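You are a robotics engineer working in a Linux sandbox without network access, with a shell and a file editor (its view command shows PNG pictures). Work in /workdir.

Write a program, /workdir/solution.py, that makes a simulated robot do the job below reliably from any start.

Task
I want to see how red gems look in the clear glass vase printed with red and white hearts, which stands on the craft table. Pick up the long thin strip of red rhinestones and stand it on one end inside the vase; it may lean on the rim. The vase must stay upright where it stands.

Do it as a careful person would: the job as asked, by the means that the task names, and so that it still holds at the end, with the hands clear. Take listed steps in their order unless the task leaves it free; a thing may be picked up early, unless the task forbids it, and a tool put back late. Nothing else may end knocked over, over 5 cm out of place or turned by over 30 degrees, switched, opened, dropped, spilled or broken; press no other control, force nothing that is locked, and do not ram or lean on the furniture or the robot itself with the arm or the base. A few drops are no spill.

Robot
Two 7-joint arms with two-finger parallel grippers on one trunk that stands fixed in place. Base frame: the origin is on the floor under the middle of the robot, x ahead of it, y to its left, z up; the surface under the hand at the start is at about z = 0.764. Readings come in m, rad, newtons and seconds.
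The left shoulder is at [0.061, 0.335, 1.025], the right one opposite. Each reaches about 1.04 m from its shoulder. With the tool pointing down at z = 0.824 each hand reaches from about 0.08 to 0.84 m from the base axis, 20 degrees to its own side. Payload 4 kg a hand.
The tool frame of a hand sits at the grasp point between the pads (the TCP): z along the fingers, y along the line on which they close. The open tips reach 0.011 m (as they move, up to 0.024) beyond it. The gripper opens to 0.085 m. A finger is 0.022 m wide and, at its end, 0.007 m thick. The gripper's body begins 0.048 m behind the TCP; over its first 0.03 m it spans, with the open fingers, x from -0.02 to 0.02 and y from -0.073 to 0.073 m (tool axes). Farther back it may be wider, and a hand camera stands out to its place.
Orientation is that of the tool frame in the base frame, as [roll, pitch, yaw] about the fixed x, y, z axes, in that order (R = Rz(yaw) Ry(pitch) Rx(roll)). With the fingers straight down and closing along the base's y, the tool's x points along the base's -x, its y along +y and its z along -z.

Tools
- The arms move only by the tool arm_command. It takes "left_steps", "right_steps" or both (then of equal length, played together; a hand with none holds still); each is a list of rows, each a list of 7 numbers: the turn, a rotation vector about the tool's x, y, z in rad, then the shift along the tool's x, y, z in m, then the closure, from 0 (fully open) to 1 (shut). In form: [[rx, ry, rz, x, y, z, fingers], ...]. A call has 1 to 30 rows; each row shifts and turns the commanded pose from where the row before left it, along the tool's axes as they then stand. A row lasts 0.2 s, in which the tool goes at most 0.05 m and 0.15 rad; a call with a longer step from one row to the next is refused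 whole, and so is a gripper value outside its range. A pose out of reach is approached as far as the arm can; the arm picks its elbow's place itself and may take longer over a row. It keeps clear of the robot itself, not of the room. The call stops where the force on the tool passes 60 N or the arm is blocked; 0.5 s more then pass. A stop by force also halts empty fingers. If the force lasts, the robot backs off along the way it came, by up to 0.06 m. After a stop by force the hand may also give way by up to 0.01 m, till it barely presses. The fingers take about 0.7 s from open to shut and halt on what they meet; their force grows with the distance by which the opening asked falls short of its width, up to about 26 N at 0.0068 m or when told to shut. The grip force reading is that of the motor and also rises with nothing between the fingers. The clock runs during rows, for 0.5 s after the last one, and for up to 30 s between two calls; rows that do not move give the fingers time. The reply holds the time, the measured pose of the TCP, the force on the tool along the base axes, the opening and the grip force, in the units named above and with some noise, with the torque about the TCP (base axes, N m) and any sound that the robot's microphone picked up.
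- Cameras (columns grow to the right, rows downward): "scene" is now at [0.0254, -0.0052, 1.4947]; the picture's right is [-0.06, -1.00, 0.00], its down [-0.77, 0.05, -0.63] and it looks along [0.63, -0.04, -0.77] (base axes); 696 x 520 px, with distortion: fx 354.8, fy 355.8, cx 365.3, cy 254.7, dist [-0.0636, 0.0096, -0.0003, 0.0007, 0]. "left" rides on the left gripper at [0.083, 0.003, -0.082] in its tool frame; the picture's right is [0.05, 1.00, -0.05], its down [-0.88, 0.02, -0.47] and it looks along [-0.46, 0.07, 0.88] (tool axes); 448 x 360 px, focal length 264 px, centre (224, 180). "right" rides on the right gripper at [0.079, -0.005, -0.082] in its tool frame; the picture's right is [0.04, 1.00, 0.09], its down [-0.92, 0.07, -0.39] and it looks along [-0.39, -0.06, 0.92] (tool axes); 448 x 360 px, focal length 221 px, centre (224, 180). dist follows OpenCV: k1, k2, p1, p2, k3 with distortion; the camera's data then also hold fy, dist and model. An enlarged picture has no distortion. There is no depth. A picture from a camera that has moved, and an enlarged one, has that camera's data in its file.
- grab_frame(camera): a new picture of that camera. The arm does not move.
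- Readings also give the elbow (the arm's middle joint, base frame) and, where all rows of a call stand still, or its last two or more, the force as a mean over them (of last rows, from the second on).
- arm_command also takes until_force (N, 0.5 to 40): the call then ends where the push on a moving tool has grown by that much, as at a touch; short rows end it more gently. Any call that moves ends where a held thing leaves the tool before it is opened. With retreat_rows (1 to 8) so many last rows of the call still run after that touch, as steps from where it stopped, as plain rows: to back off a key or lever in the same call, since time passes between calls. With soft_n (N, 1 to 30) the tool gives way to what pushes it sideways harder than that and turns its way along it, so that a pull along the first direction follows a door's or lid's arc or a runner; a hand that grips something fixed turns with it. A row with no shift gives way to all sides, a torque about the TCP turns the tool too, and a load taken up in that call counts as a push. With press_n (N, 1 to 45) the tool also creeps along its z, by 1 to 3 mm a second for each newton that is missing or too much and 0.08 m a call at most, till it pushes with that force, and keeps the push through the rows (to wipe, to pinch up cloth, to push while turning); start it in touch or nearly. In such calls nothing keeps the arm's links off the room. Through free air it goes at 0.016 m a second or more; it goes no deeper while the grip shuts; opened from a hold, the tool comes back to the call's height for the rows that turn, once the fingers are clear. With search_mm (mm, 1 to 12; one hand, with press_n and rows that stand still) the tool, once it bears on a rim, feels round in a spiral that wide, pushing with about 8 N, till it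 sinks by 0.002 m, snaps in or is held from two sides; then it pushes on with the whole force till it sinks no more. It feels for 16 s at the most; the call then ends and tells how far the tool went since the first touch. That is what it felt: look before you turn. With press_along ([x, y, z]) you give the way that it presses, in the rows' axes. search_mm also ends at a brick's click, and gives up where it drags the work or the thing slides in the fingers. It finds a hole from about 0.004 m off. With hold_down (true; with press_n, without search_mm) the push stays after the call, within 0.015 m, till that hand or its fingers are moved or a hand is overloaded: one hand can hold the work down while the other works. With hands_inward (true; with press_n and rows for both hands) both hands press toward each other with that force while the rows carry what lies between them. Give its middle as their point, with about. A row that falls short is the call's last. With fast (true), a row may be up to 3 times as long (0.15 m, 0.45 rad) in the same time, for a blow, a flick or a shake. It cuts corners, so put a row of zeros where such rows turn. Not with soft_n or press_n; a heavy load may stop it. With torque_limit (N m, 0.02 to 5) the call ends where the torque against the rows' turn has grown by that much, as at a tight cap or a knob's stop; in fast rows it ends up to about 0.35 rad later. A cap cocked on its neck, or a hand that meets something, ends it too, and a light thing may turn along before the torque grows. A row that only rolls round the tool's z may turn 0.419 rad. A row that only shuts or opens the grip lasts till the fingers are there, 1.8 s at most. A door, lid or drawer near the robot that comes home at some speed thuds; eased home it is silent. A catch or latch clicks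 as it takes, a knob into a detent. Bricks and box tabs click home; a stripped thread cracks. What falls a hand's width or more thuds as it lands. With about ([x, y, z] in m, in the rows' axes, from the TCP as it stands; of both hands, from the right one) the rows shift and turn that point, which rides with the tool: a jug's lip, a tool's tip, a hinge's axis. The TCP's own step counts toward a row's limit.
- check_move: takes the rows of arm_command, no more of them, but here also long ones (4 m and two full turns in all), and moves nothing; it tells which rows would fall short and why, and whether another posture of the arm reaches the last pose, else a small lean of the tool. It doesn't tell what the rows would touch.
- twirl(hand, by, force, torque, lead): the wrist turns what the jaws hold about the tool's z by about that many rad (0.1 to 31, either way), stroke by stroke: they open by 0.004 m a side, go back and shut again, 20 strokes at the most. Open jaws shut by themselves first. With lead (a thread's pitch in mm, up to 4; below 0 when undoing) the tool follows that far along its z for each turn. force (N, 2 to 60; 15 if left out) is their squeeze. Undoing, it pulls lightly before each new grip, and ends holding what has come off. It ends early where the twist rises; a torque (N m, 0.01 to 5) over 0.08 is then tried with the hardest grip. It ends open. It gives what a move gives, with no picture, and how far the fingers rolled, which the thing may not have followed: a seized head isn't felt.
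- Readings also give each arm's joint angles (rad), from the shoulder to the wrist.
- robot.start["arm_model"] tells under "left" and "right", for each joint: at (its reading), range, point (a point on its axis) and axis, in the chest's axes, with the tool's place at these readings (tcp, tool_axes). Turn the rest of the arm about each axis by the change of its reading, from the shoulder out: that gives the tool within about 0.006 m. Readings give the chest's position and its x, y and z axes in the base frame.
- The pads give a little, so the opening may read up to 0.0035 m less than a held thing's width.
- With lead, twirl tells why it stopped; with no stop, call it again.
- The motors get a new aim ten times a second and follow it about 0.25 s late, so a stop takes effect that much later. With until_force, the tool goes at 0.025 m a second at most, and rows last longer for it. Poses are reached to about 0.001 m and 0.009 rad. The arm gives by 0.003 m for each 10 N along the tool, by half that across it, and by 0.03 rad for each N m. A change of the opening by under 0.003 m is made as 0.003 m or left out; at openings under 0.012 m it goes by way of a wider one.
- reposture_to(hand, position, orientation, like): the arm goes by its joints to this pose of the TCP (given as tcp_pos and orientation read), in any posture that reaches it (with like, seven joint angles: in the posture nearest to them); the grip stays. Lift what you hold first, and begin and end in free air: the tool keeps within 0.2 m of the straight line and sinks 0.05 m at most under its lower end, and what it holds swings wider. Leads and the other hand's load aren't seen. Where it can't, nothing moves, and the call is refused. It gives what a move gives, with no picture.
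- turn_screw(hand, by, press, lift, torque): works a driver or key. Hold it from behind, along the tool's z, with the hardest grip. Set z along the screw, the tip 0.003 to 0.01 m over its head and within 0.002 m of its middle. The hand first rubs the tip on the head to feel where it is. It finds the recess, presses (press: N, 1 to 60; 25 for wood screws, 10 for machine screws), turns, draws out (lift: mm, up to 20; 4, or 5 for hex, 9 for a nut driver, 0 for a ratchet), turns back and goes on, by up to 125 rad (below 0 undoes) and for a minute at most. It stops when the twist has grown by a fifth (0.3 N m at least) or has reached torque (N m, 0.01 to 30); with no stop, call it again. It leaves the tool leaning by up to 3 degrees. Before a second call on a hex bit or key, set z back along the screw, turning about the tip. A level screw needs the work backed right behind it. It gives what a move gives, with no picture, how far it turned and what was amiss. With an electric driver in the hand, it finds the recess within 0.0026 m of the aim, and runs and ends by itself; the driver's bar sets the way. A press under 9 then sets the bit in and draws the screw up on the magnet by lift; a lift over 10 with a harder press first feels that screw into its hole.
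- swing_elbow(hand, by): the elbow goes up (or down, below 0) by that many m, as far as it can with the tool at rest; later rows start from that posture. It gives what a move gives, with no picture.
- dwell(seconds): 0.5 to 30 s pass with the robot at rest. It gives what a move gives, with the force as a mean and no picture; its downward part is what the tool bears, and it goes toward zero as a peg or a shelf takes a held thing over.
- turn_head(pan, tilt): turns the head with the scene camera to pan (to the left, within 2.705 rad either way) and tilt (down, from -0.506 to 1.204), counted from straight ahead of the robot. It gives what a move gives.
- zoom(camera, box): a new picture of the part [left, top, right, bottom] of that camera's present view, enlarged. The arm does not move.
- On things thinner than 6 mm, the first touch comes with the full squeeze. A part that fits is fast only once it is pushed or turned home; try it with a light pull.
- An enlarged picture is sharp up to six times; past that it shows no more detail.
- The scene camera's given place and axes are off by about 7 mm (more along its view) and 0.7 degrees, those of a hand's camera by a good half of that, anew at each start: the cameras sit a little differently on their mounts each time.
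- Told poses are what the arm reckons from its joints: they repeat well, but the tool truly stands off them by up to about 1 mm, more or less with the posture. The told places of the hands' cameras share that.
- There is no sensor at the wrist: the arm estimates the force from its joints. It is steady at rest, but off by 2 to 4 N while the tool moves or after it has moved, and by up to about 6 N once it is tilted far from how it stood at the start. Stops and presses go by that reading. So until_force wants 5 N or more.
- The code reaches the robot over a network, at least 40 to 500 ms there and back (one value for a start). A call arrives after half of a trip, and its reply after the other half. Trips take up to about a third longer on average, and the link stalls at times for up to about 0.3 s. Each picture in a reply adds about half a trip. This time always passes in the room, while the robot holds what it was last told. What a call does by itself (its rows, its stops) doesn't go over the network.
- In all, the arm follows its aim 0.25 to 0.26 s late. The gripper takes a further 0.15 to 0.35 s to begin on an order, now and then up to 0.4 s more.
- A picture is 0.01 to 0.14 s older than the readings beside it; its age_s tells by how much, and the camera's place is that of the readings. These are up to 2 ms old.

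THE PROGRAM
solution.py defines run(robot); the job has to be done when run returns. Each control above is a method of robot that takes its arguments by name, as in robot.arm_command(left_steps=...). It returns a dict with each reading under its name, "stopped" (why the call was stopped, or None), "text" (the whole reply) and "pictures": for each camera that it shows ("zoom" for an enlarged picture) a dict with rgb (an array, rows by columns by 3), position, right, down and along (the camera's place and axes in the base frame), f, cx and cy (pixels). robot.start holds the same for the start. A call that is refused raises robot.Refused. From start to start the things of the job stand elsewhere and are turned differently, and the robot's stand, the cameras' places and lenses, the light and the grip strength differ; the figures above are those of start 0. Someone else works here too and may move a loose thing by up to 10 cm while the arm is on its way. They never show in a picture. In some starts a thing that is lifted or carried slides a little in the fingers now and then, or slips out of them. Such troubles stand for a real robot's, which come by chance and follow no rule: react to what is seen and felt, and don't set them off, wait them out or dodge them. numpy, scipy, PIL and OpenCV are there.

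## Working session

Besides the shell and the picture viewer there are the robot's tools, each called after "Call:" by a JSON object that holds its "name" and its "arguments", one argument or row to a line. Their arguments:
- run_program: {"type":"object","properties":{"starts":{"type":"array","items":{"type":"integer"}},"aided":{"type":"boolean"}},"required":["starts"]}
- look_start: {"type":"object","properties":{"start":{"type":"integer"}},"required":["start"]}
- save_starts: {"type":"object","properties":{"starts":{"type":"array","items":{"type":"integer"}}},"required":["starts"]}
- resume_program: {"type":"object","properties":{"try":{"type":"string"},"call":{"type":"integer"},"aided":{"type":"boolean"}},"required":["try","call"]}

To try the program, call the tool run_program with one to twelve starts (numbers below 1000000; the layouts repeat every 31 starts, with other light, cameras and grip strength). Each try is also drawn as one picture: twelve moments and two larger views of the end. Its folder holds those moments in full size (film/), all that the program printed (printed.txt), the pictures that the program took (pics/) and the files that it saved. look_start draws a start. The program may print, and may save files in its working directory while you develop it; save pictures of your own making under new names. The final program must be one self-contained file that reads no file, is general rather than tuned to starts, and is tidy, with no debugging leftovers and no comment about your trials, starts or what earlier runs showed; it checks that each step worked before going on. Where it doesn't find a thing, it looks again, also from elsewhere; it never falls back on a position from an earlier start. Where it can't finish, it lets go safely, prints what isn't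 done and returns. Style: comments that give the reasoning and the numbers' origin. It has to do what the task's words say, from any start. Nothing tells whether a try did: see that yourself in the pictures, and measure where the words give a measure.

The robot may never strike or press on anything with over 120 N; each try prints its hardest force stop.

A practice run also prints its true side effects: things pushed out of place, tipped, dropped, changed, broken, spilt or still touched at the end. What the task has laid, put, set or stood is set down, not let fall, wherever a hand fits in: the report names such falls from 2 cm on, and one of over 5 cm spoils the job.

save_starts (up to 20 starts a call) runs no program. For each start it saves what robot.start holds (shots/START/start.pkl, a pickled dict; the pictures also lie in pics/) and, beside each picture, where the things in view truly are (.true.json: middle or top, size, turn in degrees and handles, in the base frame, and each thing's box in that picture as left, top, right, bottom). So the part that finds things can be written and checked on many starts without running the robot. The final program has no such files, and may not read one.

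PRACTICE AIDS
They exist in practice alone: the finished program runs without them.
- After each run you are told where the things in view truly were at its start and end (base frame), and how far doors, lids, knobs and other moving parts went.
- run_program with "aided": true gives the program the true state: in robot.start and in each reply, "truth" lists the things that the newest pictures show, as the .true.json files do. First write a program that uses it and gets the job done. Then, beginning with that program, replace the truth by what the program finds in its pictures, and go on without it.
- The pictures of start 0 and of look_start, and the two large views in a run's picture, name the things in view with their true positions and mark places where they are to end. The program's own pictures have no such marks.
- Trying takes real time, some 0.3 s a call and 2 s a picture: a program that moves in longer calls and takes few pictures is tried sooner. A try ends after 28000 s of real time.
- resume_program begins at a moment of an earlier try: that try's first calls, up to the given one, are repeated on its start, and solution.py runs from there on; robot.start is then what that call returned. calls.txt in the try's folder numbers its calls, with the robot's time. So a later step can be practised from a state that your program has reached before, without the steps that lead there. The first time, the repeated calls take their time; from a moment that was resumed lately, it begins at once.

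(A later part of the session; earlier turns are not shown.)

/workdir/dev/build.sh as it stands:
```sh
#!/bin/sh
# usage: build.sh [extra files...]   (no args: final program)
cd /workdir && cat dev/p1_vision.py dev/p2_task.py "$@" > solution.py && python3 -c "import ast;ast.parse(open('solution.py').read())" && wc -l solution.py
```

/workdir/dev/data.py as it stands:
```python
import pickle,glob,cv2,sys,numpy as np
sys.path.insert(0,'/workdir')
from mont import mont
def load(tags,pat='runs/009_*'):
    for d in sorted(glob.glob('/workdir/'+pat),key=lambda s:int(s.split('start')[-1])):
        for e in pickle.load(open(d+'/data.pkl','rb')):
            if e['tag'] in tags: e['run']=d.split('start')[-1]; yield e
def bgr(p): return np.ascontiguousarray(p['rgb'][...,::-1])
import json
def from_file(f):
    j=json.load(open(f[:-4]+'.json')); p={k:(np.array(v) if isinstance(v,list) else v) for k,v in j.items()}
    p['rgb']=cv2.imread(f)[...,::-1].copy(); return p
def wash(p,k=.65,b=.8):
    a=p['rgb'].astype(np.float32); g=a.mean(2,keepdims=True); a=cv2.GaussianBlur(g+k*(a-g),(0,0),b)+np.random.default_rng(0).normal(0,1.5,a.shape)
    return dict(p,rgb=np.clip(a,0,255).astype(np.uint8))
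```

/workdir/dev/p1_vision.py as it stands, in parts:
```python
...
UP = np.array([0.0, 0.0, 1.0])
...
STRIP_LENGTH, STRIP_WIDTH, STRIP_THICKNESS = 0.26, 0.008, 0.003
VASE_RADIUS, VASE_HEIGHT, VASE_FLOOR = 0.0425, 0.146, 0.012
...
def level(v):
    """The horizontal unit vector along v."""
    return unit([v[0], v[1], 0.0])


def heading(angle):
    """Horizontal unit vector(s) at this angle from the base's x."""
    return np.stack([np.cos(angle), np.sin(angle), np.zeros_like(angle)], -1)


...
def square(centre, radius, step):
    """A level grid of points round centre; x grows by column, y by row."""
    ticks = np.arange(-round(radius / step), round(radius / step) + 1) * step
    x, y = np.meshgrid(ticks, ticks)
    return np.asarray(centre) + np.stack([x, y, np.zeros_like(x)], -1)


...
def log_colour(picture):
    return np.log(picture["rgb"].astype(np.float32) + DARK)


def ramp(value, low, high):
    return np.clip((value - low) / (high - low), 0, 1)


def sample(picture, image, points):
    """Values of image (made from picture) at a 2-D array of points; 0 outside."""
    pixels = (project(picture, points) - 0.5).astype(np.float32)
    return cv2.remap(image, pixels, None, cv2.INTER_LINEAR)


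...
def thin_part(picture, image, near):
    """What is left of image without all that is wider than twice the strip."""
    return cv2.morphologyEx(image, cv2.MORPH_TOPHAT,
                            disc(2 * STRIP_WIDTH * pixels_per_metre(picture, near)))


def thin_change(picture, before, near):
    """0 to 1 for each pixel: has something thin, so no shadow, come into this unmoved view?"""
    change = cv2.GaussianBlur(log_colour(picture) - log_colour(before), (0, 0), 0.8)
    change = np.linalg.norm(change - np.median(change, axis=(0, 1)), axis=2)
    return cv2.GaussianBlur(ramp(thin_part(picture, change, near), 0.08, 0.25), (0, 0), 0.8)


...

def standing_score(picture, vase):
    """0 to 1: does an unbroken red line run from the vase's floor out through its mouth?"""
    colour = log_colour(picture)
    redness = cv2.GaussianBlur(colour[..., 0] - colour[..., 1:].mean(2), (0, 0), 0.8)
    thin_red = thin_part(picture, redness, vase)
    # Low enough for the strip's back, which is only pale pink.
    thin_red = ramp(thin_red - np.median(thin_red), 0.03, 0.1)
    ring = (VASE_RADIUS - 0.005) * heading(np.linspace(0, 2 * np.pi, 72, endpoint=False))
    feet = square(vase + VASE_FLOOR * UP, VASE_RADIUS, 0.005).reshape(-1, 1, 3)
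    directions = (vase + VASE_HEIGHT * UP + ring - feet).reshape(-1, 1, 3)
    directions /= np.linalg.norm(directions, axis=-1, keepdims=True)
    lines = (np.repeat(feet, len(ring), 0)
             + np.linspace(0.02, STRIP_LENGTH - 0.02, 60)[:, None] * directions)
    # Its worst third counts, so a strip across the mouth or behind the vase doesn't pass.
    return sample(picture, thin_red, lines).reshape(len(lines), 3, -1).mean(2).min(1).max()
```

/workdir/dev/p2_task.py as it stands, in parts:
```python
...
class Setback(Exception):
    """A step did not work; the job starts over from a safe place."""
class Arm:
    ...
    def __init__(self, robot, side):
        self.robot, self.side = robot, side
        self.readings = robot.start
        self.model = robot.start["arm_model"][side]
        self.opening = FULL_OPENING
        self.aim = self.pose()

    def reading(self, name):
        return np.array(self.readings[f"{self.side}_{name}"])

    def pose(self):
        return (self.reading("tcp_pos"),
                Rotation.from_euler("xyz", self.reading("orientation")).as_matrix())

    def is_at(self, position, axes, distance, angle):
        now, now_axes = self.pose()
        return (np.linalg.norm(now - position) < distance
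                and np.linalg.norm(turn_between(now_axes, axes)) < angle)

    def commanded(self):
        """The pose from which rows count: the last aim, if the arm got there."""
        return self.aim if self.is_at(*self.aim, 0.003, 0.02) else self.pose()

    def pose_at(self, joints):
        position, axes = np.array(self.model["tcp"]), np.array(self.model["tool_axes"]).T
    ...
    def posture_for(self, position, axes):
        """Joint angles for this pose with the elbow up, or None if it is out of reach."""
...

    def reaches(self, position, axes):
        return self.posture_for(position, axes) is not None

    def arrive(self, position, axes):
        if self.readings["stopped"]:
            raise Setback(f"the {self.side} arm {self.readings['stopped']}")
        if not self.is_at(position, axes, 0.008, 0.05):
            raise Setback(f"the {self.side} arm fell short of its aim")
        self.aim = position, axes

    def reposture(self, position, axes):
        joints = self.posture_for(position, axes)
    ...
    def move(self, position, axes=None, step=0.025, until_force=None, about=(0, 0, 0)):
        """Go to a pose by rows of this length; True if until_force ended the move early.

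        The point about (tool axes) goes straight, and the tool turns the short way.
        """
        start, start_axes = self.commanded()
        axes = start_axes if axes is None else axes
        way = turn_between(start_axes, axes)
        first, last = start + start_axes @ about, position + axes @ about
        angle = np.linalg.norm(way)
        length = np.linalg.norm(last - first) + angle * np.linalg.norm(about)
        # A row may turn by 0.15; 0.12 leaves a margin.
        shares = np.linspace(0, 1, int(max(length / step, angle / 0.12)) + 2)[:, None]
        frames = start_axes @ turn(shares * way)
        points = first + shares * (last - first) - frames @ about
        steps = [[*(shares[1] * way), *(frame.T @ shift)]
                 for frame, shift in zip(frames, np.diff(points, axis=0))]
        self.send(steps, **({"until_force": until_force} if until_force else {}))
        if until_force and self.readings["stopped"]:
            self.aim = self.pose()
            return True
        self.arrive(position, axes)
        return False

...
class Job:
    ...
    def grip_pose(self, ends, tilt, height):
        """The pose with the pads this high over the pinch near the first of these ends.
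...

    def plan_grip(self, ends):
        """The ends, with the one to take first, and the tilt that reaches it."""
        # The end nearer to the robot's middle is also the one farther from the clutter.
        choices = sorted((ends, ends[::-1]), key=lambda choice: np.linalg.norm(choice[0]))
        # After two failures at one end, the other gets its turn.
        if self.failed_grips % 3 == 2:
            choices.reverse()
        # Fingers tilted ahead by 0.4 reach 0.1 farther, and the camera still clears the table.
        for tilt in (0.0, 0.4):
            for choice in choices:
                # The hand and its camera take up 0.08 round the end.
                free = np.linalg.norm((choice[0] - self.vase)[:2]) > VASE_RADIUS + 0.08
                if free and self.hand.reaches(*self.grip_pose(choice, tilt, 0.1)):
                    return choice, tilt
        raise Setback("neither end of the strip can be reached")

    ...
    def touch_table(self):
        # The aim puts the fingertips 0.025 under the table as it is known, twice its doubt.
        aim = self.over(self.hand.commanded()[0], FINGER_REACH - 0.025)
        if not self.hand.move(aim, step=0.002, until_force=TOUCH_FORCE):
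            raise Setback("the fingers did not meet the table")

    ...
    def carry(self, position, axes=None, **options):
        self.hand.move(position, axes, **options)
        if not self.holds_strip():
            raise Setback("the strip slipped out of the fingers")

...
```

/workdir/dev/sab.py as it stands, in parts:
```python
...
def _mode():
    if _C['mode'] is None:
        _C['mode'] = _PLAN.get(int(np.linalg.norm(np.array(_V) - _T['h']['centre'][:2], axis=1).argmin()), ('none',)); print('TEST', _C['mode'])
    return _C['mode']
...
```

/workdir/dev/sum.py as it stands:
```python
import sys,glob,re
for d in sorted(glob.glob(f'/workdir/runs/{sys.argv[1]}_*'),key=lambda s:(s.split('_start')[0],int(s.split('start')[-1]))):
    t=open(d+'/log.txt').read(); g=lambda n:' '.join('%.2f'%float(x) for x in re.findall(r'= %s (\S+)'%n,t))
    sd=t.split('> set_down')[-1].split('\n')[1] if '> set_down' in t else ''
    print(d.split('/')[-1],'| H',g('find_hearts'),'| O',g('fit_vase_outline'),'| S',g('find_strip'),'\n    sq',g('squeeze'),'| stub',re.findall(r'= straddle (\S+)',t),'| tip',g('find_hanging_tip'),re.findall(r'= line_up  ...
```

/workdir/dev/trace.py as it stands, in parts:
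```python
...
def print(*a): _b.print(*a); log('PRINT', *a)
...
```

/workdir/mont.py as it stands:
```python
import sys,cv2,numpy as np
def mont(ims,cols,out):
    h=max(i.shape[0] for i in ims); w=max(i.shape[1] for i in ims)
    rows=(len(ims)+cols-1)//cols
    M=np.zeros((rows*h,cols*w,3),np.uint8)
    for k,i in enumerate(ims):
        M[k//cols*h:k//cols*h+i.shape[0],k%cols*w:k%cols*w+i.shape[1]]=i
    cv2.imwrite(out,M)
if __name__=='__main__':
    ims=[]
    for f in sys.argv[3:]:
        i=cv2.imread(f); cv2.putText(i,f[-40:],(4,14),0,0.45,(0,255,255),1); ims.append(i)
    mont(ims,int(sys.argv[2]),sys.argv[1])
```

```bash
cd /workdir && grep -n -B8 'fell short' runs/014_start93/log.txt | cut -c1-260; python3 dev/sum.py 014
```

```text
150-  = find_hanging_tip 0.1333 [0.9275 0.0192 0.9459] (0.1s)
151-  = line_up 0.2340 (0.1s)
152-    arm r 110.4 [0.9058, 0.0137, 1.0459] F [-1.9, 1.3, 0.0] w 0.0081 6.5 q [0.747, 1.1, 0.63, 1.223, -0.278, -0.592, -0.326] e [0.341, -0.079, 1.212] 
153-    zoom {'camera': 'left', 'box': [96, 77, 352, 283]} ([0.928, 0.02, 0.947], 147.0, [0.817, 1.077]) ([0.938, 0.011, 0.837], -169.0, [0.764, 0.909])
154-  = fit_vase_outline 0.6300 [0.9285 0.02   0.7636] (0.1s)
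155-  = hang_into_vase 0.2340 (0.3s)
156-> set_down
157-    arm r 115.4 [0.9065, 0.0143, 1.0046] F [-1.4, 2.0, 5.4] w 0.0081 6.2 q [0.742, 1.178, 0.621, 1.218, -0.321, -0.667, -0.321] e [0.3519, -0.0711, 1.1832] 
158:PRINT Setback: the right arm fell short of its aim.
159-> put_back
160-    arm r 117.8 [0.9087, 0.0148, 1.1713] F [-1.5, 1.6, -1.1] w 0.0081 6.3 q [0.733, 0.925, 0.628, 1.124, -0.188, -0.351, -0.312] e [0.3161, -0.109, 1.2748] 
161:PRINT Setback: the right arm fell short of its aim.
014_start70 | H 0.99 0.86 0.86 0.88 0.87 0.88 0.90 | O 0.51 0.55 0.56 0.52 0.56 0.56 0.54 0.54 | S 0.24 0.23 0.14 0.08 0.23 0.23 0.11 0.07 0.04 0.06 0.21 0.23 0.14 0.14 0.24 0.22 0.12 0.07 0.24 0.23 0.12 0.07 
    sq 0.57 1.37 10.17 11.60 3.17 0.03 0.03 0.37 0.63 0.07 0.97 0.10 0.10 0.60 0.10 18.63 0.27 0.07 0.07 0.03 0.63 18.63 0.07 0.03 0.07 0.30 0.10 0.10 0.07 18.67 | stub ['0.0299', '0.0302', '0.0297', '0.0300'] | tip 0.11 ['0.2361'] | stand 0.78 | floorstop ["TEST ('drop', 5)", 'Setback: the strip does not lie between the fingers.', 'Setback: the strip slipped out of the fingers.', 'Setback: the right arm stopped in row 4 (right hand): the held thing left the tool; the commanded pose is now the measured one.']
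014_start93 | H 1.00 0.93 0.93 0.92 0.91 0.92 0.96 | O 0.62 0.64 0.66 0.67 0.63 0.64 0.64 0.65 0.62 0.60 | S 0.18 0.25 0.14 0.07 0.22 0.23 0.14 0.07 0.20 0.24 0.15 0.09 
    sq 4.40 0.07 0.03 1.97 1.50 0.93 6.77 0.07 5.63 | stub ['0.0289', '0.0304', '0.0296'] | tip 0.13 0.14 ['0.2340', '0.2360'] | stand 0.40 1.00 | floorstop ["TEST ('drop', 3)", 'Setback: the strip slipped out of the fingers.', 'Setback: the right arm fell short of its aim.', 'Setback: the right arm fell short of its aim.']
014_start96 | H 1.00 0.98 0.99 0.98 1.00 0.99 | O 0.58 0.55 0.61 0.61 0.57 0.58 0.57 | S 0.23 0.24 0.01 0.25 0.25 0.13 0.07 0.25 0.26 0.14 0.09 
    sq 0.07 0.13 9.30 5.57 0.10 0.13 6.07 | stub ['0.0266', '0.0331'] | tip 0.14 ['0.2341'] | stand 1.00 | floorstop ["TEST ('dropmove', 4)", 'Setback: the strip is no longer under the hand.', 'Setback: the strip slipped out of the fingers.']
014_start97 | H 0.99 0.92 0.84 0.86 0.86 | O 0.65 0.66 0.65 0.65 0.66 0.64 | S 0.22 0.23 0.13 0.11 0.01 0.17 0.26 0.15 0.15 0.22 0.22 0.13 0.11 
    sq 4.10 0.07 0.10 1.40 4.33 0.07 11.00 6.47 | stub ['0.0278', '0.0261', '0.0301'] | tip 0.07 ['0.2320'] | stand 0.99 | floorstop ["TEST ('drop', 5)", 'Setback: the strip slipped out of the fingers.']
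014_start99 | H 1.00 0.91 0.92 0.92 0.92 | O 0.57 0.57 0.57 0.56 0.56 0.55 | S 0.24 0.23 0.13 0.06 0.01 0.24 0.24 0.12 0.06 
    sq 2.07 0.03 0.00 1.03 6.00 | stub ['0.0313', '0.0321'] | tip 0.13 ['0.2320'] | stand 1.00 | floorstop ["TEST ('dropmove', 5)", 'Setback: the strip slipped out of the fingers.']
014_start102 | H 1.00 0.88 0.88 0.87 0.88 | O 0.52 0.60 0.61 0.62 0.58 0.61 | S 0.25 0.22 0.15 0.07 0.02 0.20 0.24 0.10 0.04 
    sq 0.10 2.13 2.33 0.10 0.07 0.17 0.47 2.07 | stub ['0.0286', '0.0296'] | tip 0.10 ['0.2260'] | stand 0.99 | floorstop ["TEST ('drop', 5)", 'Setback: the strip slipped out of the fingers.']
014_start106 | H 0.99 0.98 0.99 0.98 0.99 | O 0.62 0.63 0.64 0.62 0.63 0.63 | S 0.23 0.25 0.10 0.18 0.13 0.13 0.24 0.25 0.14 0.11 
    sq 2.17 0.03 0.07 3.83 | stub ['0.0303', '0.0287'] | tip 0.12 ['0.2340'] | stand 1.00 | floorstop ["TEST ('drop', 2)", 'Setback: the strip slipped out of the fingers.']
014_start108 | H 1.00 0.98 0.99 0.98 0.99 | O 0.61 0.60 0.61 0.62 0.59 0.58 | S 0.17 0.18 0.13 0.09 0.18 0.19 0.12 0.10 
    sq 7.03 0.07 0.03 7.10 | stub ['0.0262', '0.0307'] | tip 0.12 ['0.2300'] | stand 0.99 | floorstop ["TEST ('dropmove', 1)", 'Setback: the strip slipped out of the fingers.']
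```

```bash
cd /workdir && sed -n 152,175p runs/014_start93/log.txt | cut -c1-420; grep -n '115.4\|117.8' runs/014_start93/calls.txt | cut -c1-400; for r in 011_start35 011_start42 012_start72 013_start65; do grep -B4 -A4 '> set_down' runs/$r/log.txt | grep 'arm r' | sed -e 's/ q \[.*\] e \[[^]]*\]//'| cut -c1-250; echo; done
```

```text
    arm r 110.4 [0.9058, 0.0137, 1.0459] F [-1.9, 1.3, 0.0] w 0.0081 6.5 q [0.747, 1.1, 0.63, 1.223, -0.278, -0.592, -0.326] e [0.341, -0.079, 1.212] 
    zoom {'camera': 'left', 'box': [96, 77, 352, 283]} ([0.928, 0.02, 0.947], 147.0, [0.817, 1.077]) ([0.938, 0.011, 0.837], -169.0, [0.764, 0.909])
  = fit_vase_outline 0.6300 [0.9285 0.02   0.7636] (0.1s)
  = hang_into_vase 0.2340 (0.3s)
> set_down
    arm r 115.4 [0.9065, 0.0143, 1.0046] F [-1.4, 2.0, 5.4] w 0.0081 6.2 q [0.742, 1.178, 0.621, 1.218, -0.321, -0.667, -0.321] e [0.3519, -0.0711, 1.1832] 
PRINT Setback: the right arm fell short of its aim.
> put_back
    arm r 117.8 [0.9087, 0.0148, 1.1713] F [-1.5, 1.6, -1.1] w 0.0081 6.3 q [0.733, 0.925, 0.628, 1.124, -0.188, -0.351, -0.312] e [0.3161, -0.109, 1.2748] 
PRINT Setback: the right arm fell short of its aim.
> put_back
    arm r 118.6 [0.9088, 0.0146, 1.1789] F [-0.9, 1.6, -2.6] w 0.0081 6.3 q [0.73, 0.916, 0.627, 1.114, -0.183, -0.333, -0.311] e [0.3151, -0.111, 1.2782] 
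    arm r 121.5 [0.6647, -0.0418, 1.1793] F [-2.1, 1.5, -1.1] w 0.0081 7.0 q [1.157, 0.466, 0.754, 2.039, -0.288, -0.778, -0.112] e [0.144, -0.156, 1.399] 
    arm r 125.2 [0.6164, -0.054, 0.8872] F [-2.3, 0.7, 1.8] w 0.0081 6.5 q [0.661, 0.899, 0.48, 1.026, -0.384, 1.297, 0.005] e [0.3251, -0.1309, 1.285] 
> touch_table
    arm r 131.8 [0.6165, -0.0536, 0.8276] F [-1.6, 1.0, 0.1] w 0.0081 6.1 q [0.66, 0.96, 0.452, 1.101, -0.4, 1.162, 0.024] e [0.3369, -0.123, 1.2641] 
    arm r 136.9 [0.6166, -0.053, 0.7894] F [-0.8, 0.2, 2.5] w 0.0081 6.3 q [0.654, 1.007, 0.431, 1.129, -0.41, 1.086, 0.031] e [0.3469, -0.1169, 1.2469] stopped in row 22 (right hand): the force on the tool changed by as much as was asked; the commanded pose now lies on the row's line, as far along as the tool got
> let_go
    arm r 139.1 [0.6166, -0.053, 0.7894] F [-0.7, 0.2, 1.3] w 0.0296 0.1 q [0.654, 1.007, 0.431, 1.129, -0.41, 1.086, 0.031] e [0.3469, -0.1169, 1.2469] 
    arm r 140.9 [0.6163, -0.0538, 0.9077] F [-0.2, 0.1, 0.3] w 0.0296 0.0 q [0.646, 0.874, 0.449, 0.997, -0.349, 1.335, -0.019] e [0.323, -0.1389, 1.292] 
    arm r 143.1 [0.4623, -0.1327, 1.1036] F [-3.1, -0.3, 1.0] w 0.0296 0.1 q [0.796, 0.337, 0.515, 1.297, -0.164, 1.548, -0.058] e [0.164, -0.2331, 1.421] 
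    arm r 145.3 [0.4625, -0.1326, 1.1032] F [-3.1, -0.6, 0.6] w 0.0853 0.1 q [0.796, 0.339, 0.515, 1.295, -0.164, 1.548, -0.058] e [0.1639, -0.2321, 1.4209] 
> strip_stands
> locate_vase
66:66 115.4 s arm_command
67:67 117.8 s arm_command
    arm r 78.2 [0.8696, 0.1166, 0.9973] F [-4.2, -1.7, 3.7] w 0.0079 3.3 
    arm r 79.1 [0.8712, 0.1162, 0.9972] F [-4.2, -1.5, 1.4] w 0.0079 2.3 
    arm r 81.4 [0.8546, 0.1529, 0.9929] F [-3.7, -2.1, -0.2] w 0.0079 2.5 

    arm r 67.7 [0.838, -0.1097, 0.9862] F [3.6, -1.3, 1.5] w 0.008 2.2 
    arm r 68.6 [0.8377, -0.1097, 0.9908] F [3.4, -1.2, -1.5] w 0.008 1.9 
    arm r 70.6 [0.835, -0.068, 0.9845] F [4.6, -1.9, -0.5] w 0.008 2.1 

    arm r 69.8 [0.7989, -0.1206, 0.9937] F [-2.8, 1.8, 4.3] w 0.0081 4.8 
    arm r 70.7 [0.799, -0.1197, 0.9935] F [-3.2, 0.9, -1.0] w 0.0081 3.9 
    arm r 73.1 [0.7976, -0.0779, 0.9916] F [-1.6, 0.7, -1.3] w 0.0081 4.0 

    arm r 149.4 [0.8351, -0.094, 1.0359] F [-4.0, 2.5, -0.7] w 0.0079 4.5 
    arm r 155.1 [0.836, -0.0931, 0.9945] F [-1.9, 3.6, 2.4] w 0.0079 5.1 stopped in row 21 (right hand): the force on the tool changed by as much as was asked; the commanded pose now lies on the row's line, as far along as the tool got
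    arm r 156.1 [0.8336, -0.0933, 0.9978] F [-1.0, 0.2, -1.6] w 0.0079 5.1 
    arm r 158.2 [0.8305, -0.0515, 0.9916] F [-1.9, 0.8, 0.1] w 0.0079 5.6 
```

```bash
cd /workdir && dev/lg 014_start70 135 | sed -n '/arm r 245.8/,$p' | grep -v 'squeeze\|find_strip\|<pic>\|find_hearts\|fit_vase' | awk '!(/arm r/ && prev==substr($0,index($0,"["),5)) {print} {prev=substr($0,index($0,"["),5)}' | head -90; ls runs/014_start70/pics/*zoom.png
```

```text
    arm r 245.8 [0.7151, -0.3054, 0.7763] F [-0.7, 1.2, 2.1] w 0.0063 0.8 
> swing_round
    arm r 252.1 [0.716, -0.3049, 0.8501] F [1.4, 0.1, -0.8] w 0.0024 0.1 stopped in row 4 (right hand): the held thing left the tool; t
PRINT Setback: the right arm stopped in row 4 (right hand): the held thing left the tool; the commanded pose is now the measured one.
    arm r 252.9 [0.7161, -0.3049, 0.85] F [1.0, -0.2, -0.9] w 0.0024 0.1 
> let_go
    arm r 256.0 [0.716, -0.3049, 0.8499] F [1.0, 0.0, -0.8] w 0.0304 0.1 
    arm r 259.9 [0.5093, -0.3144, 1.0909] F [0.5, -0.2, -0.7] w 0.0304 0.0 
> strip_stands
> locate_vase
> watch_vase
    zoom left ([0.748, -0.209, 0.756], 72.0, [0.752, 0.76]) ([0.903, -0.24, 0.825], 153.0, [0.752, 0.898])
  = strip_stands False
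> locate_strip
    grab_frame right ([0.748, -0.209, 0.756], 72.0, [0.752, 0.76]) ([0.903, -0.24, 0.825], 153.0, [0.752, 0.898])
  = locate_strip [[ 0.7046 -0.3333  0.7529] [ 0.7837 -0.0898  0.7529]]
> plan_grip
  = plan_grip [[ 0.7046 -0.3333  0.7529] [ 0.7837 -0.0898  0.7529]] 0.0000
> straddle
    rep r 264.7 [0.5104, -0.3145, 1.0917] F [0.4, 0.8, -1.1] w 0.0851 0.1 
    arm r 266.9 [0.7138, -0.3049, 0.8942] F [0.2, 0.2, -0.4] w 0.0851 0.1 
> look_again
    grab_frame right ([0.748, -0.209, 0.756], 72.0, [0.752, 0.76]) ([0.903, -0.24, 0.825], 153.0, [0.752, 0.898])
  = look_again [[ 0.7068 -0.333   0.7529] [ 0.7865 -0.0876  0.7529]]
> offset_from_pinch
  = offset_from_pinch 0.0012 -0.0020
    arm r 269.6 [0.7131, -0.3046, 0.8941] F [1.4, -0.5, -0.5] w 0.0318 0.0 
> look_closely
    grab_frame right ([0.748, -0.209, 0.756], 72.0, [0.752, 0.76]) ([0.903, -0.24, 0.825], 153.0, [0.752, 0.898])
  = look_closely [[ 0.7079 -0.3328  0.7529] [ 0.7521 -0.1968  0.7529]]
> offset_from_pinch
  = offset_from_pinch 0.0002 -0.0012
> touch_table
    arm r 278.2 [0.7165, -0.3046, 0.7756] F [0.0, -0.8, -0.9] w 0.0318 0.1 stopped in row 18 (right hand): the force on the tool change
> look_closely
    grab_frame right ([0.748, -0.209, 0.756], 72.0, [0.752, 0.76]) ([0.903, -0.24, 0.825], 153.0, [0.752, 0.898])
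  = look_closely [[ 0.7073 -0.3331  0.7529] [ 0.7394 -0.2373  0.7529]]
> offset_from_pinch
  = offset_from_pinch 0.0000 -0.0004
  = straddle 0.0300
> pinch
    arm r 280.5 [0.7165, -0.3044, 0.7764] F [1.4, -0.2, 0.3] w 0.008 0.0 
> swing_round
    arm r 316.0 [0.7159, -0.3042, 0.875] F [1.1, -0.1, -2.6] w 0.0024 18.7 
    arm r 318.8 [0.4886, -0.1738, 0.8747] F [0.0, 0.0, -1.1] w 0.0024 19.2 
    arm r 321.0 [0.5721, -0.1637, 0.8754] F [1.1, -0.1, -2.1] w 0.0024 18.4 
    arm r 323.2 [0.6187, -0.0935, 0.8751] F [0.5, 0.5, -1.7] w 0.0024 18.2 
> hang_into_vase
    arm r 327.4 [0.7284, -0.2057, 1.1674] F [0.6, -2.2, -0.9] w 0.0024 18.8 
> watch_vase
    zoom left ([0.747, -0.208, 1.065], -160.0, [0.935, 1.195]) ([0.903, -0.24, 0.825], 153.0, [0.752, 0.898])
> line_up
    arm r 329.7 [0.8771, -0.2316, 1.1667] F [1.4, -1.5, -1.9] w 0.0024 18.7 
    zoom left ([0.896, -0.234, 1.066], -157.0, [0.936, 1.196]) ([0.903, -0.24, 0.825], 153.0, [0.752, 0.898])
  = find_hanging_tip 0.1117 [ 0.892  -0.2344  0.9307]
  = line_up 0.2361
    arm r 332.4 [0.8768, -0.2317, 1.0324] F [0.1, -2.0, -0.8] w 0.0024 19.2 
    zoom left ([0.895, -0.234, 0.93], -159.0, [0.8, 1.06]) ([0.903, -0.24, 0.825], 153.0, [0.752, 0.898])
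  = hang_into_vase 0.2361
> set_down
    arm r 337.0 [0.8772, -0.232, 0.9963] F [0.3, -1.1, 0.0] w 0.0024 18.7 stopped in row 19 (right hand): the force on the tool changed
    arm r 339.8 [0.8843, -0.1902, 0.9933] F [1.3, -1.7, -1.3] w 0.0024 18.6 
> let_go
    arm r 342.4 [0.8842, -0.1902, 0.9937] F [1.0, -2.2, -1.4] w 0.0851 0.0 
    arm r 344.4 [0.7661, -0.1709, 1.0339] F [1.1, -2.5, -0.3] w 0.0851 0.1 
> strip_stands
> locate_vase
> watch_vase
    zoom left ([0.902, -0.213, 0.878], -96.0, [0.764, 0.993]) ([0.903, -0.24, 0.825], 153.0, [0.752, 0.898])
  = standing_score 0.7780
  = strip_stands True
PRINT Done: the strip stands in the vase.
runs/014_start70/pics/001_zoom.png
runs/014_start70/pics/005_zoom.png
runs/014_start70/pics/022_zoom.png
runs/014_start70/pics/074_zoom.png
runs/014_start70/pics/181_zoom.png
runs/014_start70/pics/226_zoom.png
runs/014_start70/pics/228_zoom.png
runs/014_start70/pics/230_zoom.png
runs/014_start70/pics/238_zoom.png
```

View /workdir/runs/014_start70/film.png

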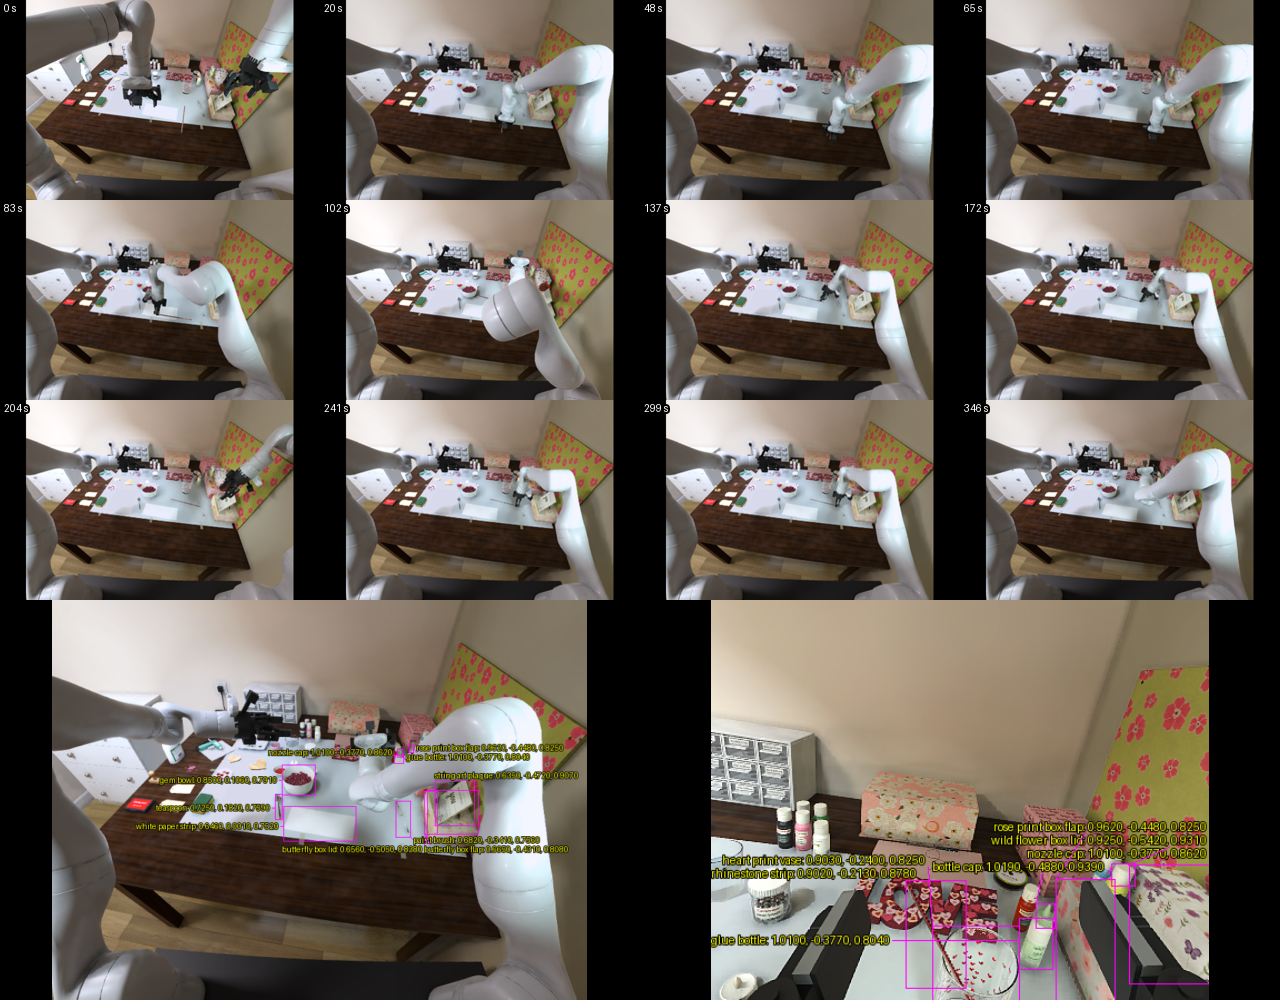

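```bash
cd /workdir && ls runs/014_start93/pics/*zoom.png | tr '\n' ' '; python3 - <<'E'
import sys; sys.path.insert(0,'dev')
from data import *
ims=[]
for pat in ('runs/014_start70','runs/014_start93'):
    for e in load(['standing_score'],pat):
        i=bgr(e['args'][0]); cv2.putText(i,'%s %.2f'%(e['run'],e['result']),(4,14),0,.5,(0,255,255)); ims.append(i)
mont(ims,3,'pics/st.png')
E
for r in 011 012 013 014; do grep -ho '= standing_score [0-9.]*' runs/${r}_*/log.txt | cut -c18-21 | tr '\n' ' '; echo; done
```

```text
runs/014_start93/pics/001_zoom.png runs/014_start93/pics/005_zoom.png runs/014_start93/pics/039_zoom.png runs/014_start93/pics/077_zoom.png runs/014_start93/pics/079_zoom.png runs/014_start93/pics/081_zoom.png runs/014_start93/pics/097_zoom.png runs/014_start93/pics/123_zoom.png runs/014_start93/pics/126_zoom.png runs/014_start93/pics/128_zoom.png runs/014_start93/pics/136_zoom.png 0.92 1.00 0.99 0.99 0.93 0.94 0.93 0.97 1.00 0.99 0.99 0.99 
0.29 0.25 0.34 0.31 0.29 0.25 0.30 0.99 1.00 0.97 0.22 0.23 0.22 0.23 0.22 0.22 0.22 0.82 0.98 0.99 
0.99 1.00 1.00 1.00 0.93 1.00 1.00 
0.98 1.00 0.98 0.77 0.40 1.00 1.00 0.98 1.00 
```

View /workdir/pics/st.png

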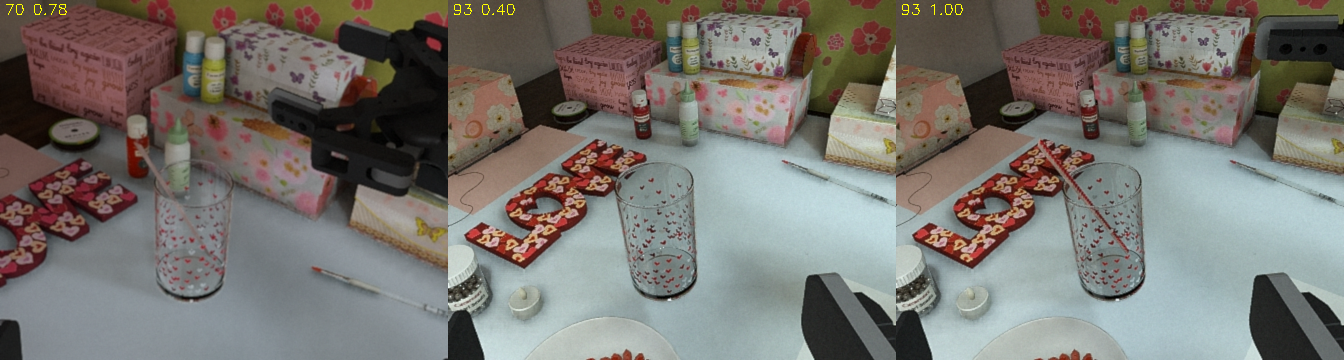

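```bash
cd /workdir && cat > dev/test_st2.py <<'E'
import sys; sys.path.insert(0,'dev')
from data import *
exec(open('dev/p1_vision.py').read())
def variants(picture,vase):
    colour = log_colour(picture)
    redness = cv2.GaussianBlur(colour[..., 0] - colour[..., 1:].mean(2), (0, 0), 0.8)
    thin = thin_part(picture, redness, vase)
    thin_red = ramp(thin - np.median(thin), 0.03, 0.1)
    ring = (VASE_RADIUS - 0.005) * heading(np.linspace(0, 2 * np.pi, 72, endpoint=False))
    feet = square(vase + VASE_FLOOR * UP, VASE_RADIUS, 0.005).reshape(-1, 1, 3)
    directions = (vase + VASE_HEIGHT * UP + ring - feet).reshape(-1, 1, 3)
    directions /= np.linalg.norm(directions, axis=-1, keepdims=True)
    lines = (np.repeat(feet, len(ring), 0) + np.linspace(0.02, STRIP_LENGTH - 0.02, 60)[:, None] * directions)
    a=sample(picture, thin_red, lines).reshape(len(lines), 3, -1).mean(2)
    return a.min(1).max(), a[:,:2].min(1).max(), (a+[0,0,.35]).min(1).max()
pos=[];neg=[]
for e in load(['standing_score','fit_vase_outline'],'runs/01[1234]_*'):
    T=e['T']; s,v=np.array(T['r']['centre']),np.array(T['h']['centre'])
    standing=np.linalg.norm((s-v)[:2])<.04
    if e['tag']=='standing_score' and standing: pos.append((e['run'],variants(*e['args']),variants(wash(e['args'][0]),e['args'][1])))
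    if e['tag']=='fit_vase_outline' and 'watch_vase' in e['ctx'] and not standing and e['result'][0]>.4: neg.append((e['run'],variants(e['args'][0],e['result'][1])))
np.set_printoptions(precision=2,linewidth=200)
P=np.array([p[1] for p in pos]);W=np.array([p[2] for p in pos]);N=np.array([p[1] for p in neg])
print(len(P),len(N)); print(np.sort(P,0)[:8].T); print(np.sort(W,0)[:8].T); print(np.sort(N,0)[-12:].T)
E
python3 dev/test_st2.py
```

```text
40 133
[[0.78 0.81 0.82 0.84 0.84 0.84 0.87 0.88]
 [0.87 0.87 0.88 0.89 0.91 0.91 0.93 0.94]
 [0.87 0.87 0.88 0.89 0.9  0.91 0.91 0.94]]
[[0.34 0.36 0.38 0.39 0.44 0.45 0.46 0.48]
 [0.42 0.46 0.47 0.49 0.49 0.49 0.5  0.51]
 [0.42 0.46 0.47 0.49 0.49 0.49 0.5  0.51]]
[[0.55 0.56 0.56 0.56 0.56 0.57 0.59 0.59 0.6  0.6  0.62 0.62]
 [0.69 0.7  0.7  0.7  0.7  0.72 0.73 0.74 0.75 0.86 0.86 0.87]
 [0.66 0.66 0.68 0.7  0.7  0.7  0.7  0.73 0.75 0.84 0.84 0.85]]
```

```bash
cd /workdir && python3 - <<'E'
p='dev/p1_vision.py'; s=open(p).read()
def rep(a,b):
    global s
    assert s.count(a)==1,(s.count(a),a)
    s=s.replace(a,b)
rep('''def standing_score(picture, vase):
    """0 to 1: does an unbroken red line run from the vase's floor out through its mouth?"""
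    colour = log_colour(picture)
    redness = cv2.GaussianBlur(colour[..., 0] - colour[..., 1:].mean(2), (0, 0), 0.8)
    thin_red = thin_part(picture, redness, vase)
    # Low enough for the strip's back, which is only pale pink.
    thin_red = ramp(thin_red - np.median(thin_red), 0.03, 0.1)
''','''def standing_score(picture, marks, vase):
    """0 to 1: does an unbroken line of marks run from the vase's floor out through its mouth?"""
''')
rep('sample(picture, thin_red, lines)','sample(picture, marks, lines)')
rep('''def thin_change(''','''def thin_red(picture, near):
    """0 to 1 for each pixel: is something thin and red here?"""
    colour = log_colour(picture)
    redness = cv2.GaussianBlur(colour[..., 0] - colour[..., 1:].mean(2), (0, 0), 0.8)
    redness = thin_part(picture, redness, near)
    # Low enough for the strip's back, which is only pale pink.
    return ramp(redness - np.median(redness), 0.03, 0.1)


def thin_change(''')
open(p,'w').write(s)
E
cat > dev/test_st3.py <<'E'
import sys; sys.path.insert(0,'dev')
from data import *
exec(open('dev/p1_vision.py').read())
def wash2(p,seed):
    a=p['rgb'].astype(np.float32); g=a.mean(2,keepdims=True); a=cv2.GaussianBlur(g+.65*(a-g),(0,0),.8)+np.random.default_rng(seed).normal(0,1.5,a.shape)
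    return dict(p,rgb=np.clip(a,0,255).astype(np.uint8))
before={}
for e in load(['standing_score','find_hanging_tip'],'runs/01[1234]_*'):
    if e['tag']=='find_hanging_tip': before={e['run']:e['args'][1]}; continue
    T=e['T']; s,v=np.array(T['r']['centre']),np.array(T['h']['centre'])
    standing=np.linalg.norm((s-v)[:2])<.04
    p,v=e['args']; b=before.get(e['run'])
    if b is None: print(e['run'],'none'); continue
    w,wb=wash2(p,0),wash2(b,1)
    print(e['run'],standing,'%.4f'%np.linalg.norm(np.array(p['position'])-b['position']),p['f']==b['f'],'red %.2f chg %.2f | wash red %.2f chg %.2f'%tuple(standing_score(p,m,v) for m in (thin_red(p,v),thin_change(p,b,v),thin_red(w,v),thin_change(w,wb,v))))
E
python3 dev/test_st3.py | awk '!seen[$1 $2 substr($8,1,3)]++'
```

```text
31 True 0.0001 True red 1.00 chg 0.91 | wash red 0.91 chg 0.74
32 True 0.0000 True red 1.00 chg 1.00 | wash red 1.00 chg 0.99
33 True 0.0001 True red 1.00 chg 0.95 | wash red 1.00 chg 0.90
34 True 0.0002 True red 1.00 chg 0.97 | wash red 1.00 chg 0.96
35 True 0.0001 True red 1.00 chg 0.81 | wash red 0.98 chg 0.82
36 True 0.0000 True red 1.00 chg 0.95 | wash red 0.93 chg 0.85
38 True 0.0001 True red 1.00 chg 0.89 | wash red 0.95 chg 0.83
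41 True 0.0001 True red 1.00 chg 0.92 | wash red 0.99 chg 0.91
42 True 0.0001 True red 1.00 chg 0.99 | wash red 1.00 chg 0.96
43 True 0.0001 True red 1.00 chg 0.54 | wash red 0.99 chg 0.47
45 True 0.0001 True red 1.00 chg 0.95 | wash red 1.00 chg 0.92
46 True 0.0002 True red 1.00 chg 0.91 | wash red 1.00 chg 0.86
62 True 0.0001 True red 1.00 chg 0.78 | wash red 0.92 chg 0.61
62 True 0.0002 True red 0.88 chg 0.44 | wash red 0.45 chg 0.32
62 True 0.0002 True red 0.81 chg 0.39 | wash red 0.36 chg 0.27
63 True 0.0001 True red 1.00 chg 0.97 | wash red 1.00 chg 0.90
64 True 0.0002 True red 1.00 chg 0.91 | wash red 0.98 chg 0.82
65 True 0.0002 True red 1.00 chg 0.93 | wash red 1.00 chg 0.77
66 True 0.0001 True red 1.00 chg 0.91 | wash red 1.00 chg 0.80
67 True 0.0002 True red 1.00 chg 0.99 | wash red 1.00 chg 0.95
68 none
69 False 0.0001 True red 0.48 chg 0.04 | wash red 0.24 chg 0.02
69 True 0.0004 True red 0.94 chg 0.89 | wash red 0.84 chg 0.75
70 True 0.0002 True red 0.78 chg 0.47 | wash red 0.34 chg 0.44
71 True 0.0000 True red 1.00 chg 0.77 | wash red 0.92 chg 0.57
72 True 0.0003 True red 1.00 chg 0.91 | wash red 0.99 chg 0.90
73 True 0.0001 True red 1.00 chg 0.91 | wash red 0.99 chg 0.88
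75 True 0.0001 True red 1.00 chg 0.90 | wash red 1.00 chg 0.82
76 True 0.0002 True red 1.00 chg 0.97 | wash red 0.99 chg 0.95
93 False 0.0001 True red 0.40 chg 0.04 | wash red 0.28 chg 0.01
93 True 0.0002 True red 1.00 chg 0.92 | wash red 1.00 chg 0.91
96 True 0.0001 True red 1.00 chg 0.99 | wash red 1.00 chg 0.99
97 True 0.0001 True red 0.99 chg 0.57 | wash red 0.51 chg 0.39
99 True 0.0001 True red 1.00 chg 0.98 | wash red 1.00 chg 0.96
102 True 0.0002 True red 0.99 chg 0.39 | wash red 0.55 chg 0.17
106 True 0.0001 True red 1.00 chg 0.94 | wash red 1.00 chg 0.94
108 True 0.0002 True red 0.99 chg 0.87 | wash red 0.82 chg 0.78
```

```bash
cd /workdir && python3 - <<'E'
def rep(a,b):
    global s
    assert s.count(a)==1,(s.count(a),a)
    s=s.replace(a,b)
p='dev/p1_vision.py'; s=open(p).read()
rep('''def standing_score(picture, marks, vase):
    """0 to 1: does an unbroken line of marks run from the vase's floor out through its mouth?"""
''','''def standing_score(picture, vase):
    """0 to 1: does an unbroken red line run from the vase's floor out through its mouth?"""
''')
rep('''    # Its worst third counts, so a strip across the mouth or behind the vase doesn't pass.
    return sample(picture, marks, lines).reshape(len(lines), 3, -1).mean(2).min(1).max()''',
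'''    found = sample(picture, thin_red(picture, vase), lines)
    # Its worst third counts, so a strip across the mouth or behind the vase doesn't pass.
    return found.reshape(len(lines), 3, -1).mean(2).min(1).max()''')
open(p,'w').write(s)

p='dev/p2_task.py'; s=open(p).read()
rep('''        self.aim = self.pose()

    def reading''','''        self.aim = self.pose()  # the commanded pose, from which the next rows count

    def reading''')
rep('''    def commanded(self):
        """The pose from which rows count: the last aim, if the arm got there."""
        return self.aim if self.is_at(*self.aim, 0.003, 0.02) else self.pose()

''','')
rep('''    def arrive(self, position, axes):
        if self.readings["stopped"]:
            raise Setback(f"the {self.side} arm {self.readings['stopped']}")
        if not self.is_at(position, axes, 0.008, 0.05):
            raise Setback(f"the {self.side} arm fell short of its aim")
        self.aim = position, axes
''','''    def arrive(self, position, axes):
        # Poses are reached to 0.001 and 0.009; twice as far off, the aim must be elsewhere.
        self.aim = (position, axes) if self.is_at(position, axes, 0.003, 0.02) else self.pose()
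        if self.readings["stopped"]:
            raise Setback(f"the {self.side} arm {self.readings['stopped']}")
        if not self.is_at(position, axes, 0.008, 0.05):
            raise Setback(f"the {self.side} arm fell short of its aim")
''')
rep('''            self.aim = self.pose()
            return True
        self.arrive(position, axes)
        return False
''','''            self.aim = self.pose()
            return True
        if until_force and self.is_at(position, axes, 0.015, 0.08):
            # A touch too light for a stop bends a level wrist that far, while the aim stands.
            self.aim = position, axes
        else:
            self.arrive(position, axes)
        return False
''')
s=s.replace('self.commanded()','self.aim').replace('self.hand.commanded()','self.hand.aim')
rep('''        position = self.hand.aim[0] + 0.005 * UP
        self.carry(position)
        # Along its own line, where it can sweep nothing aside.
        self.carry(position - 0.14 * level(ends[1] - ends[0]), step=0.01)
''','''        # Along its own line, where it sweeps nothing aside, and only 0.02 more than it takes.
        back = level(ends[0] - ends[1])
        for way in np.arange(0.02, 0.13, 0.02):
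            if self.can_take(ends + way * back, 0.0):
                break
        position = self.hand.aim[0] + 0.005 * UP
        self.carry(position)
        self.carry(position + (way + 0.02) * back, step=0.01)
''')
rep('''                # The hand and its camera take up 0.08 round the end.
                free = np.linalg.norm((choice[0] - self.vase)[:2]) > VASE_RADIUS + 0.08
                if free and self.hand.reaches(*self.grip_pose(choice, tilt, 0.1)):
''','''                if self.can_take(choice, tilt):
''')
rep('''    def plan_grip(self, ends):''','''    def can_take(self, ends, tilt):
        # The hand and its camera take up 0.08 round the end, and the strip is lifted by 0.1.
        return (np.linalg.norm((ends[0] - self.vase)[:2]) > VASE_RADIUS + 0.08
                and self.hand.posture_for(*self.grip_pose(ends, tilt, 0.1)) is not None)

    def plan_grip(self, ends):''')
rep('''    def reaches(self, position, axes):
        return self.posture_for(position, axes) is not None

''','')
open(p,'w').write(s)
E
grep -n 'commanded\|reaches' dev/p2_task.py; awk 'length>100{print FILENAME": "FNR}' dev/p1_vision.py dev/p2_task.py
dev/lg 014_start97 150 | grep 'plan_grip\|PRINT'; dev/lg 014_start102 150 | grep 'plan_grip\|PRINT'; dev/lg 014_start70 150 | sed -n 20,50p
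```

```text
17:        self.aim = self.pose()  # the commanded pose, from which the next rows count
271:        """The ends, with the one to take first, and the tilt that reaches it."""
PRINT TEST ('drop', 5)
> plan_grip
  = plan_grip [[ 0.538  -0.16    0.7655] [ 0.7649 -0.029   0.7655]] 0.0000
PRINT Setback: the strip slipped out of the fingers.
> plan_grip
  = plan_grip [[0.659  0.0116 0.7615] [0.8317 0.2034 0.7615]] 0.4000
> plan_grip
  = plan_grip [[ 0.5698 -0.0964  0.7615] [ 0.7491  0.1027  0.7615]] 0.0000
PRINT Done: the strip stands in the vase.
PRINT TEST ('drop', 5)
> plan_grip
  = plan_grip [[ 0.6967 -0.1049  0.7655] [ 0.9533 -0.1319  0.7655]] 0.0000
PRINT Setback: the strip slipped out of the fingers.
> plan_grip
  = plan_grip [[ 0.5123 -0.0768  0.7588] [ 0.7673 -0.0085  0.7588]] 0.0000
PRINT Done: the strip stands in the vase.
  = locate_strip [[ 0.4499 -0.1515  0.7655] [ 0.6984 -0.2043  0.7655]]
> plan_grip
  = plan_grip [[ 0.4499 -0.1515  0.7655] [ 0.6984 -0.2043  0.7655]] 0.0000
> straddle
    rep r 11.3 [0.4755, -0.1596, 1.1045] F [-0.2, -0.8, -0.4] w 0.0851 0.1 
    arm r 12.9 [0.4793, -0.1581, 0.9068] F [0.9, 0.7, -0.9] w 0.0851 0.1 
> look_again
    grab_frame right ([0.586, -0.179, 0.753], 168.0, [0.752, 0.755]) ([0.903, -0.24, 0.825], 153.0, [0.752, 0.898])
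  = find_strip 0.2324 [[ 0.4542 -0.1504  0.7655] [ 0.6929 -0.2011  0.7655]]
  = look_again [[ 0.4542 -0.1504  0.7655] [ 0.6929 -0.2011  0.7655]]
> offset_from_pinch
  = offset_from_pinch 0.0038 0.0024
    arm r 15.6 [0.4792, -0.1574, 0.906] F [0.9, -0.2, -2.7] w 0.0318 0.1 
    arm r 19.9 [0.4835, -0.1568, 0.816] F [1.2, -0.2, -1.8] w 0.0318 0.1 
> look_closely
    grab_frame right ([0.586, -0.179, 0.753], 168.0, [0.752, 0.755]) ([0.903, -0.24, 0.825], 153.0, [0.752, 0.898])
  = find_strip 0.1358 [[ 0.4528 -0.1501  0.7655] [ 0.5946 -0.1802  0.7655]]
  = look_closely [[ 0.4528 -0.1501  0.7655] [ 0.5946 -0.1802  0.7655]]
> offset_from_pinch
  = offset_from_pinch -0.0015 0.0001
> touch_table
    arm r 25.5 [0.4832, -0.1571, 0.7755] F [0.5, -0.9, -1.4] w 0.0325 0.1 stopped in row 24 (right hand): the force on the tool changed by as much as 
> look_closely
    grab_frame right ([0.539, -0.231, 0.753], 169.0, [0.752, 0.755]) ([0.903, -0.24, 0.825], 153.0, [0.752, 0.898])
  = find_strip 0.0769 [[ 0.4106 -0.2042  0.753 ] [ 0.5145 -0.2253  0.753 ]]
  = look_closely [[ 0.4106 -0.2042  0.753 ] [ 0.5145 -0.2253  0.753 ]]
> offset_from_pinch
  = offset_from_pinch -0.0318 -0.0606
PRINT Setback: the strip does not lie between the fingers.
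> let_go
    arm r 27.8 [0.4834, -0.1569, 0.8951] F [0.4, 0.3, -2.2] w 0.0318 0.0 
```

```bash
cd /workdir && python3 - <<'E'
p='dev/p2_task.py'; s=open(p).read()
a="        # Poses are reached to 0.001 and 0.009; twice as far off, the aim must be elsewhere.\n"
assert a in s
s=s.replace(a,"        # Poses are reached to 0.001 and 0.009. An arm well off that counts from where it is.\n")
open(p,'w').write(s)
E
cat >> dev/sab.py <<'E'
_stand = standing_score
def standing_score(*a):
    return _stand(*a) * (_mode()[0] != 'unseen')
E
cat > dev/plan.py <<'E'
_PLAN={10:('unseen',),1:('unseen',),2:('tilt',),5:('setback',7),12:('drop',5)}
E
dev/build.sh dev/trace.py dev/sab.py dev/plan.py
```

```text
985 solution.py
```

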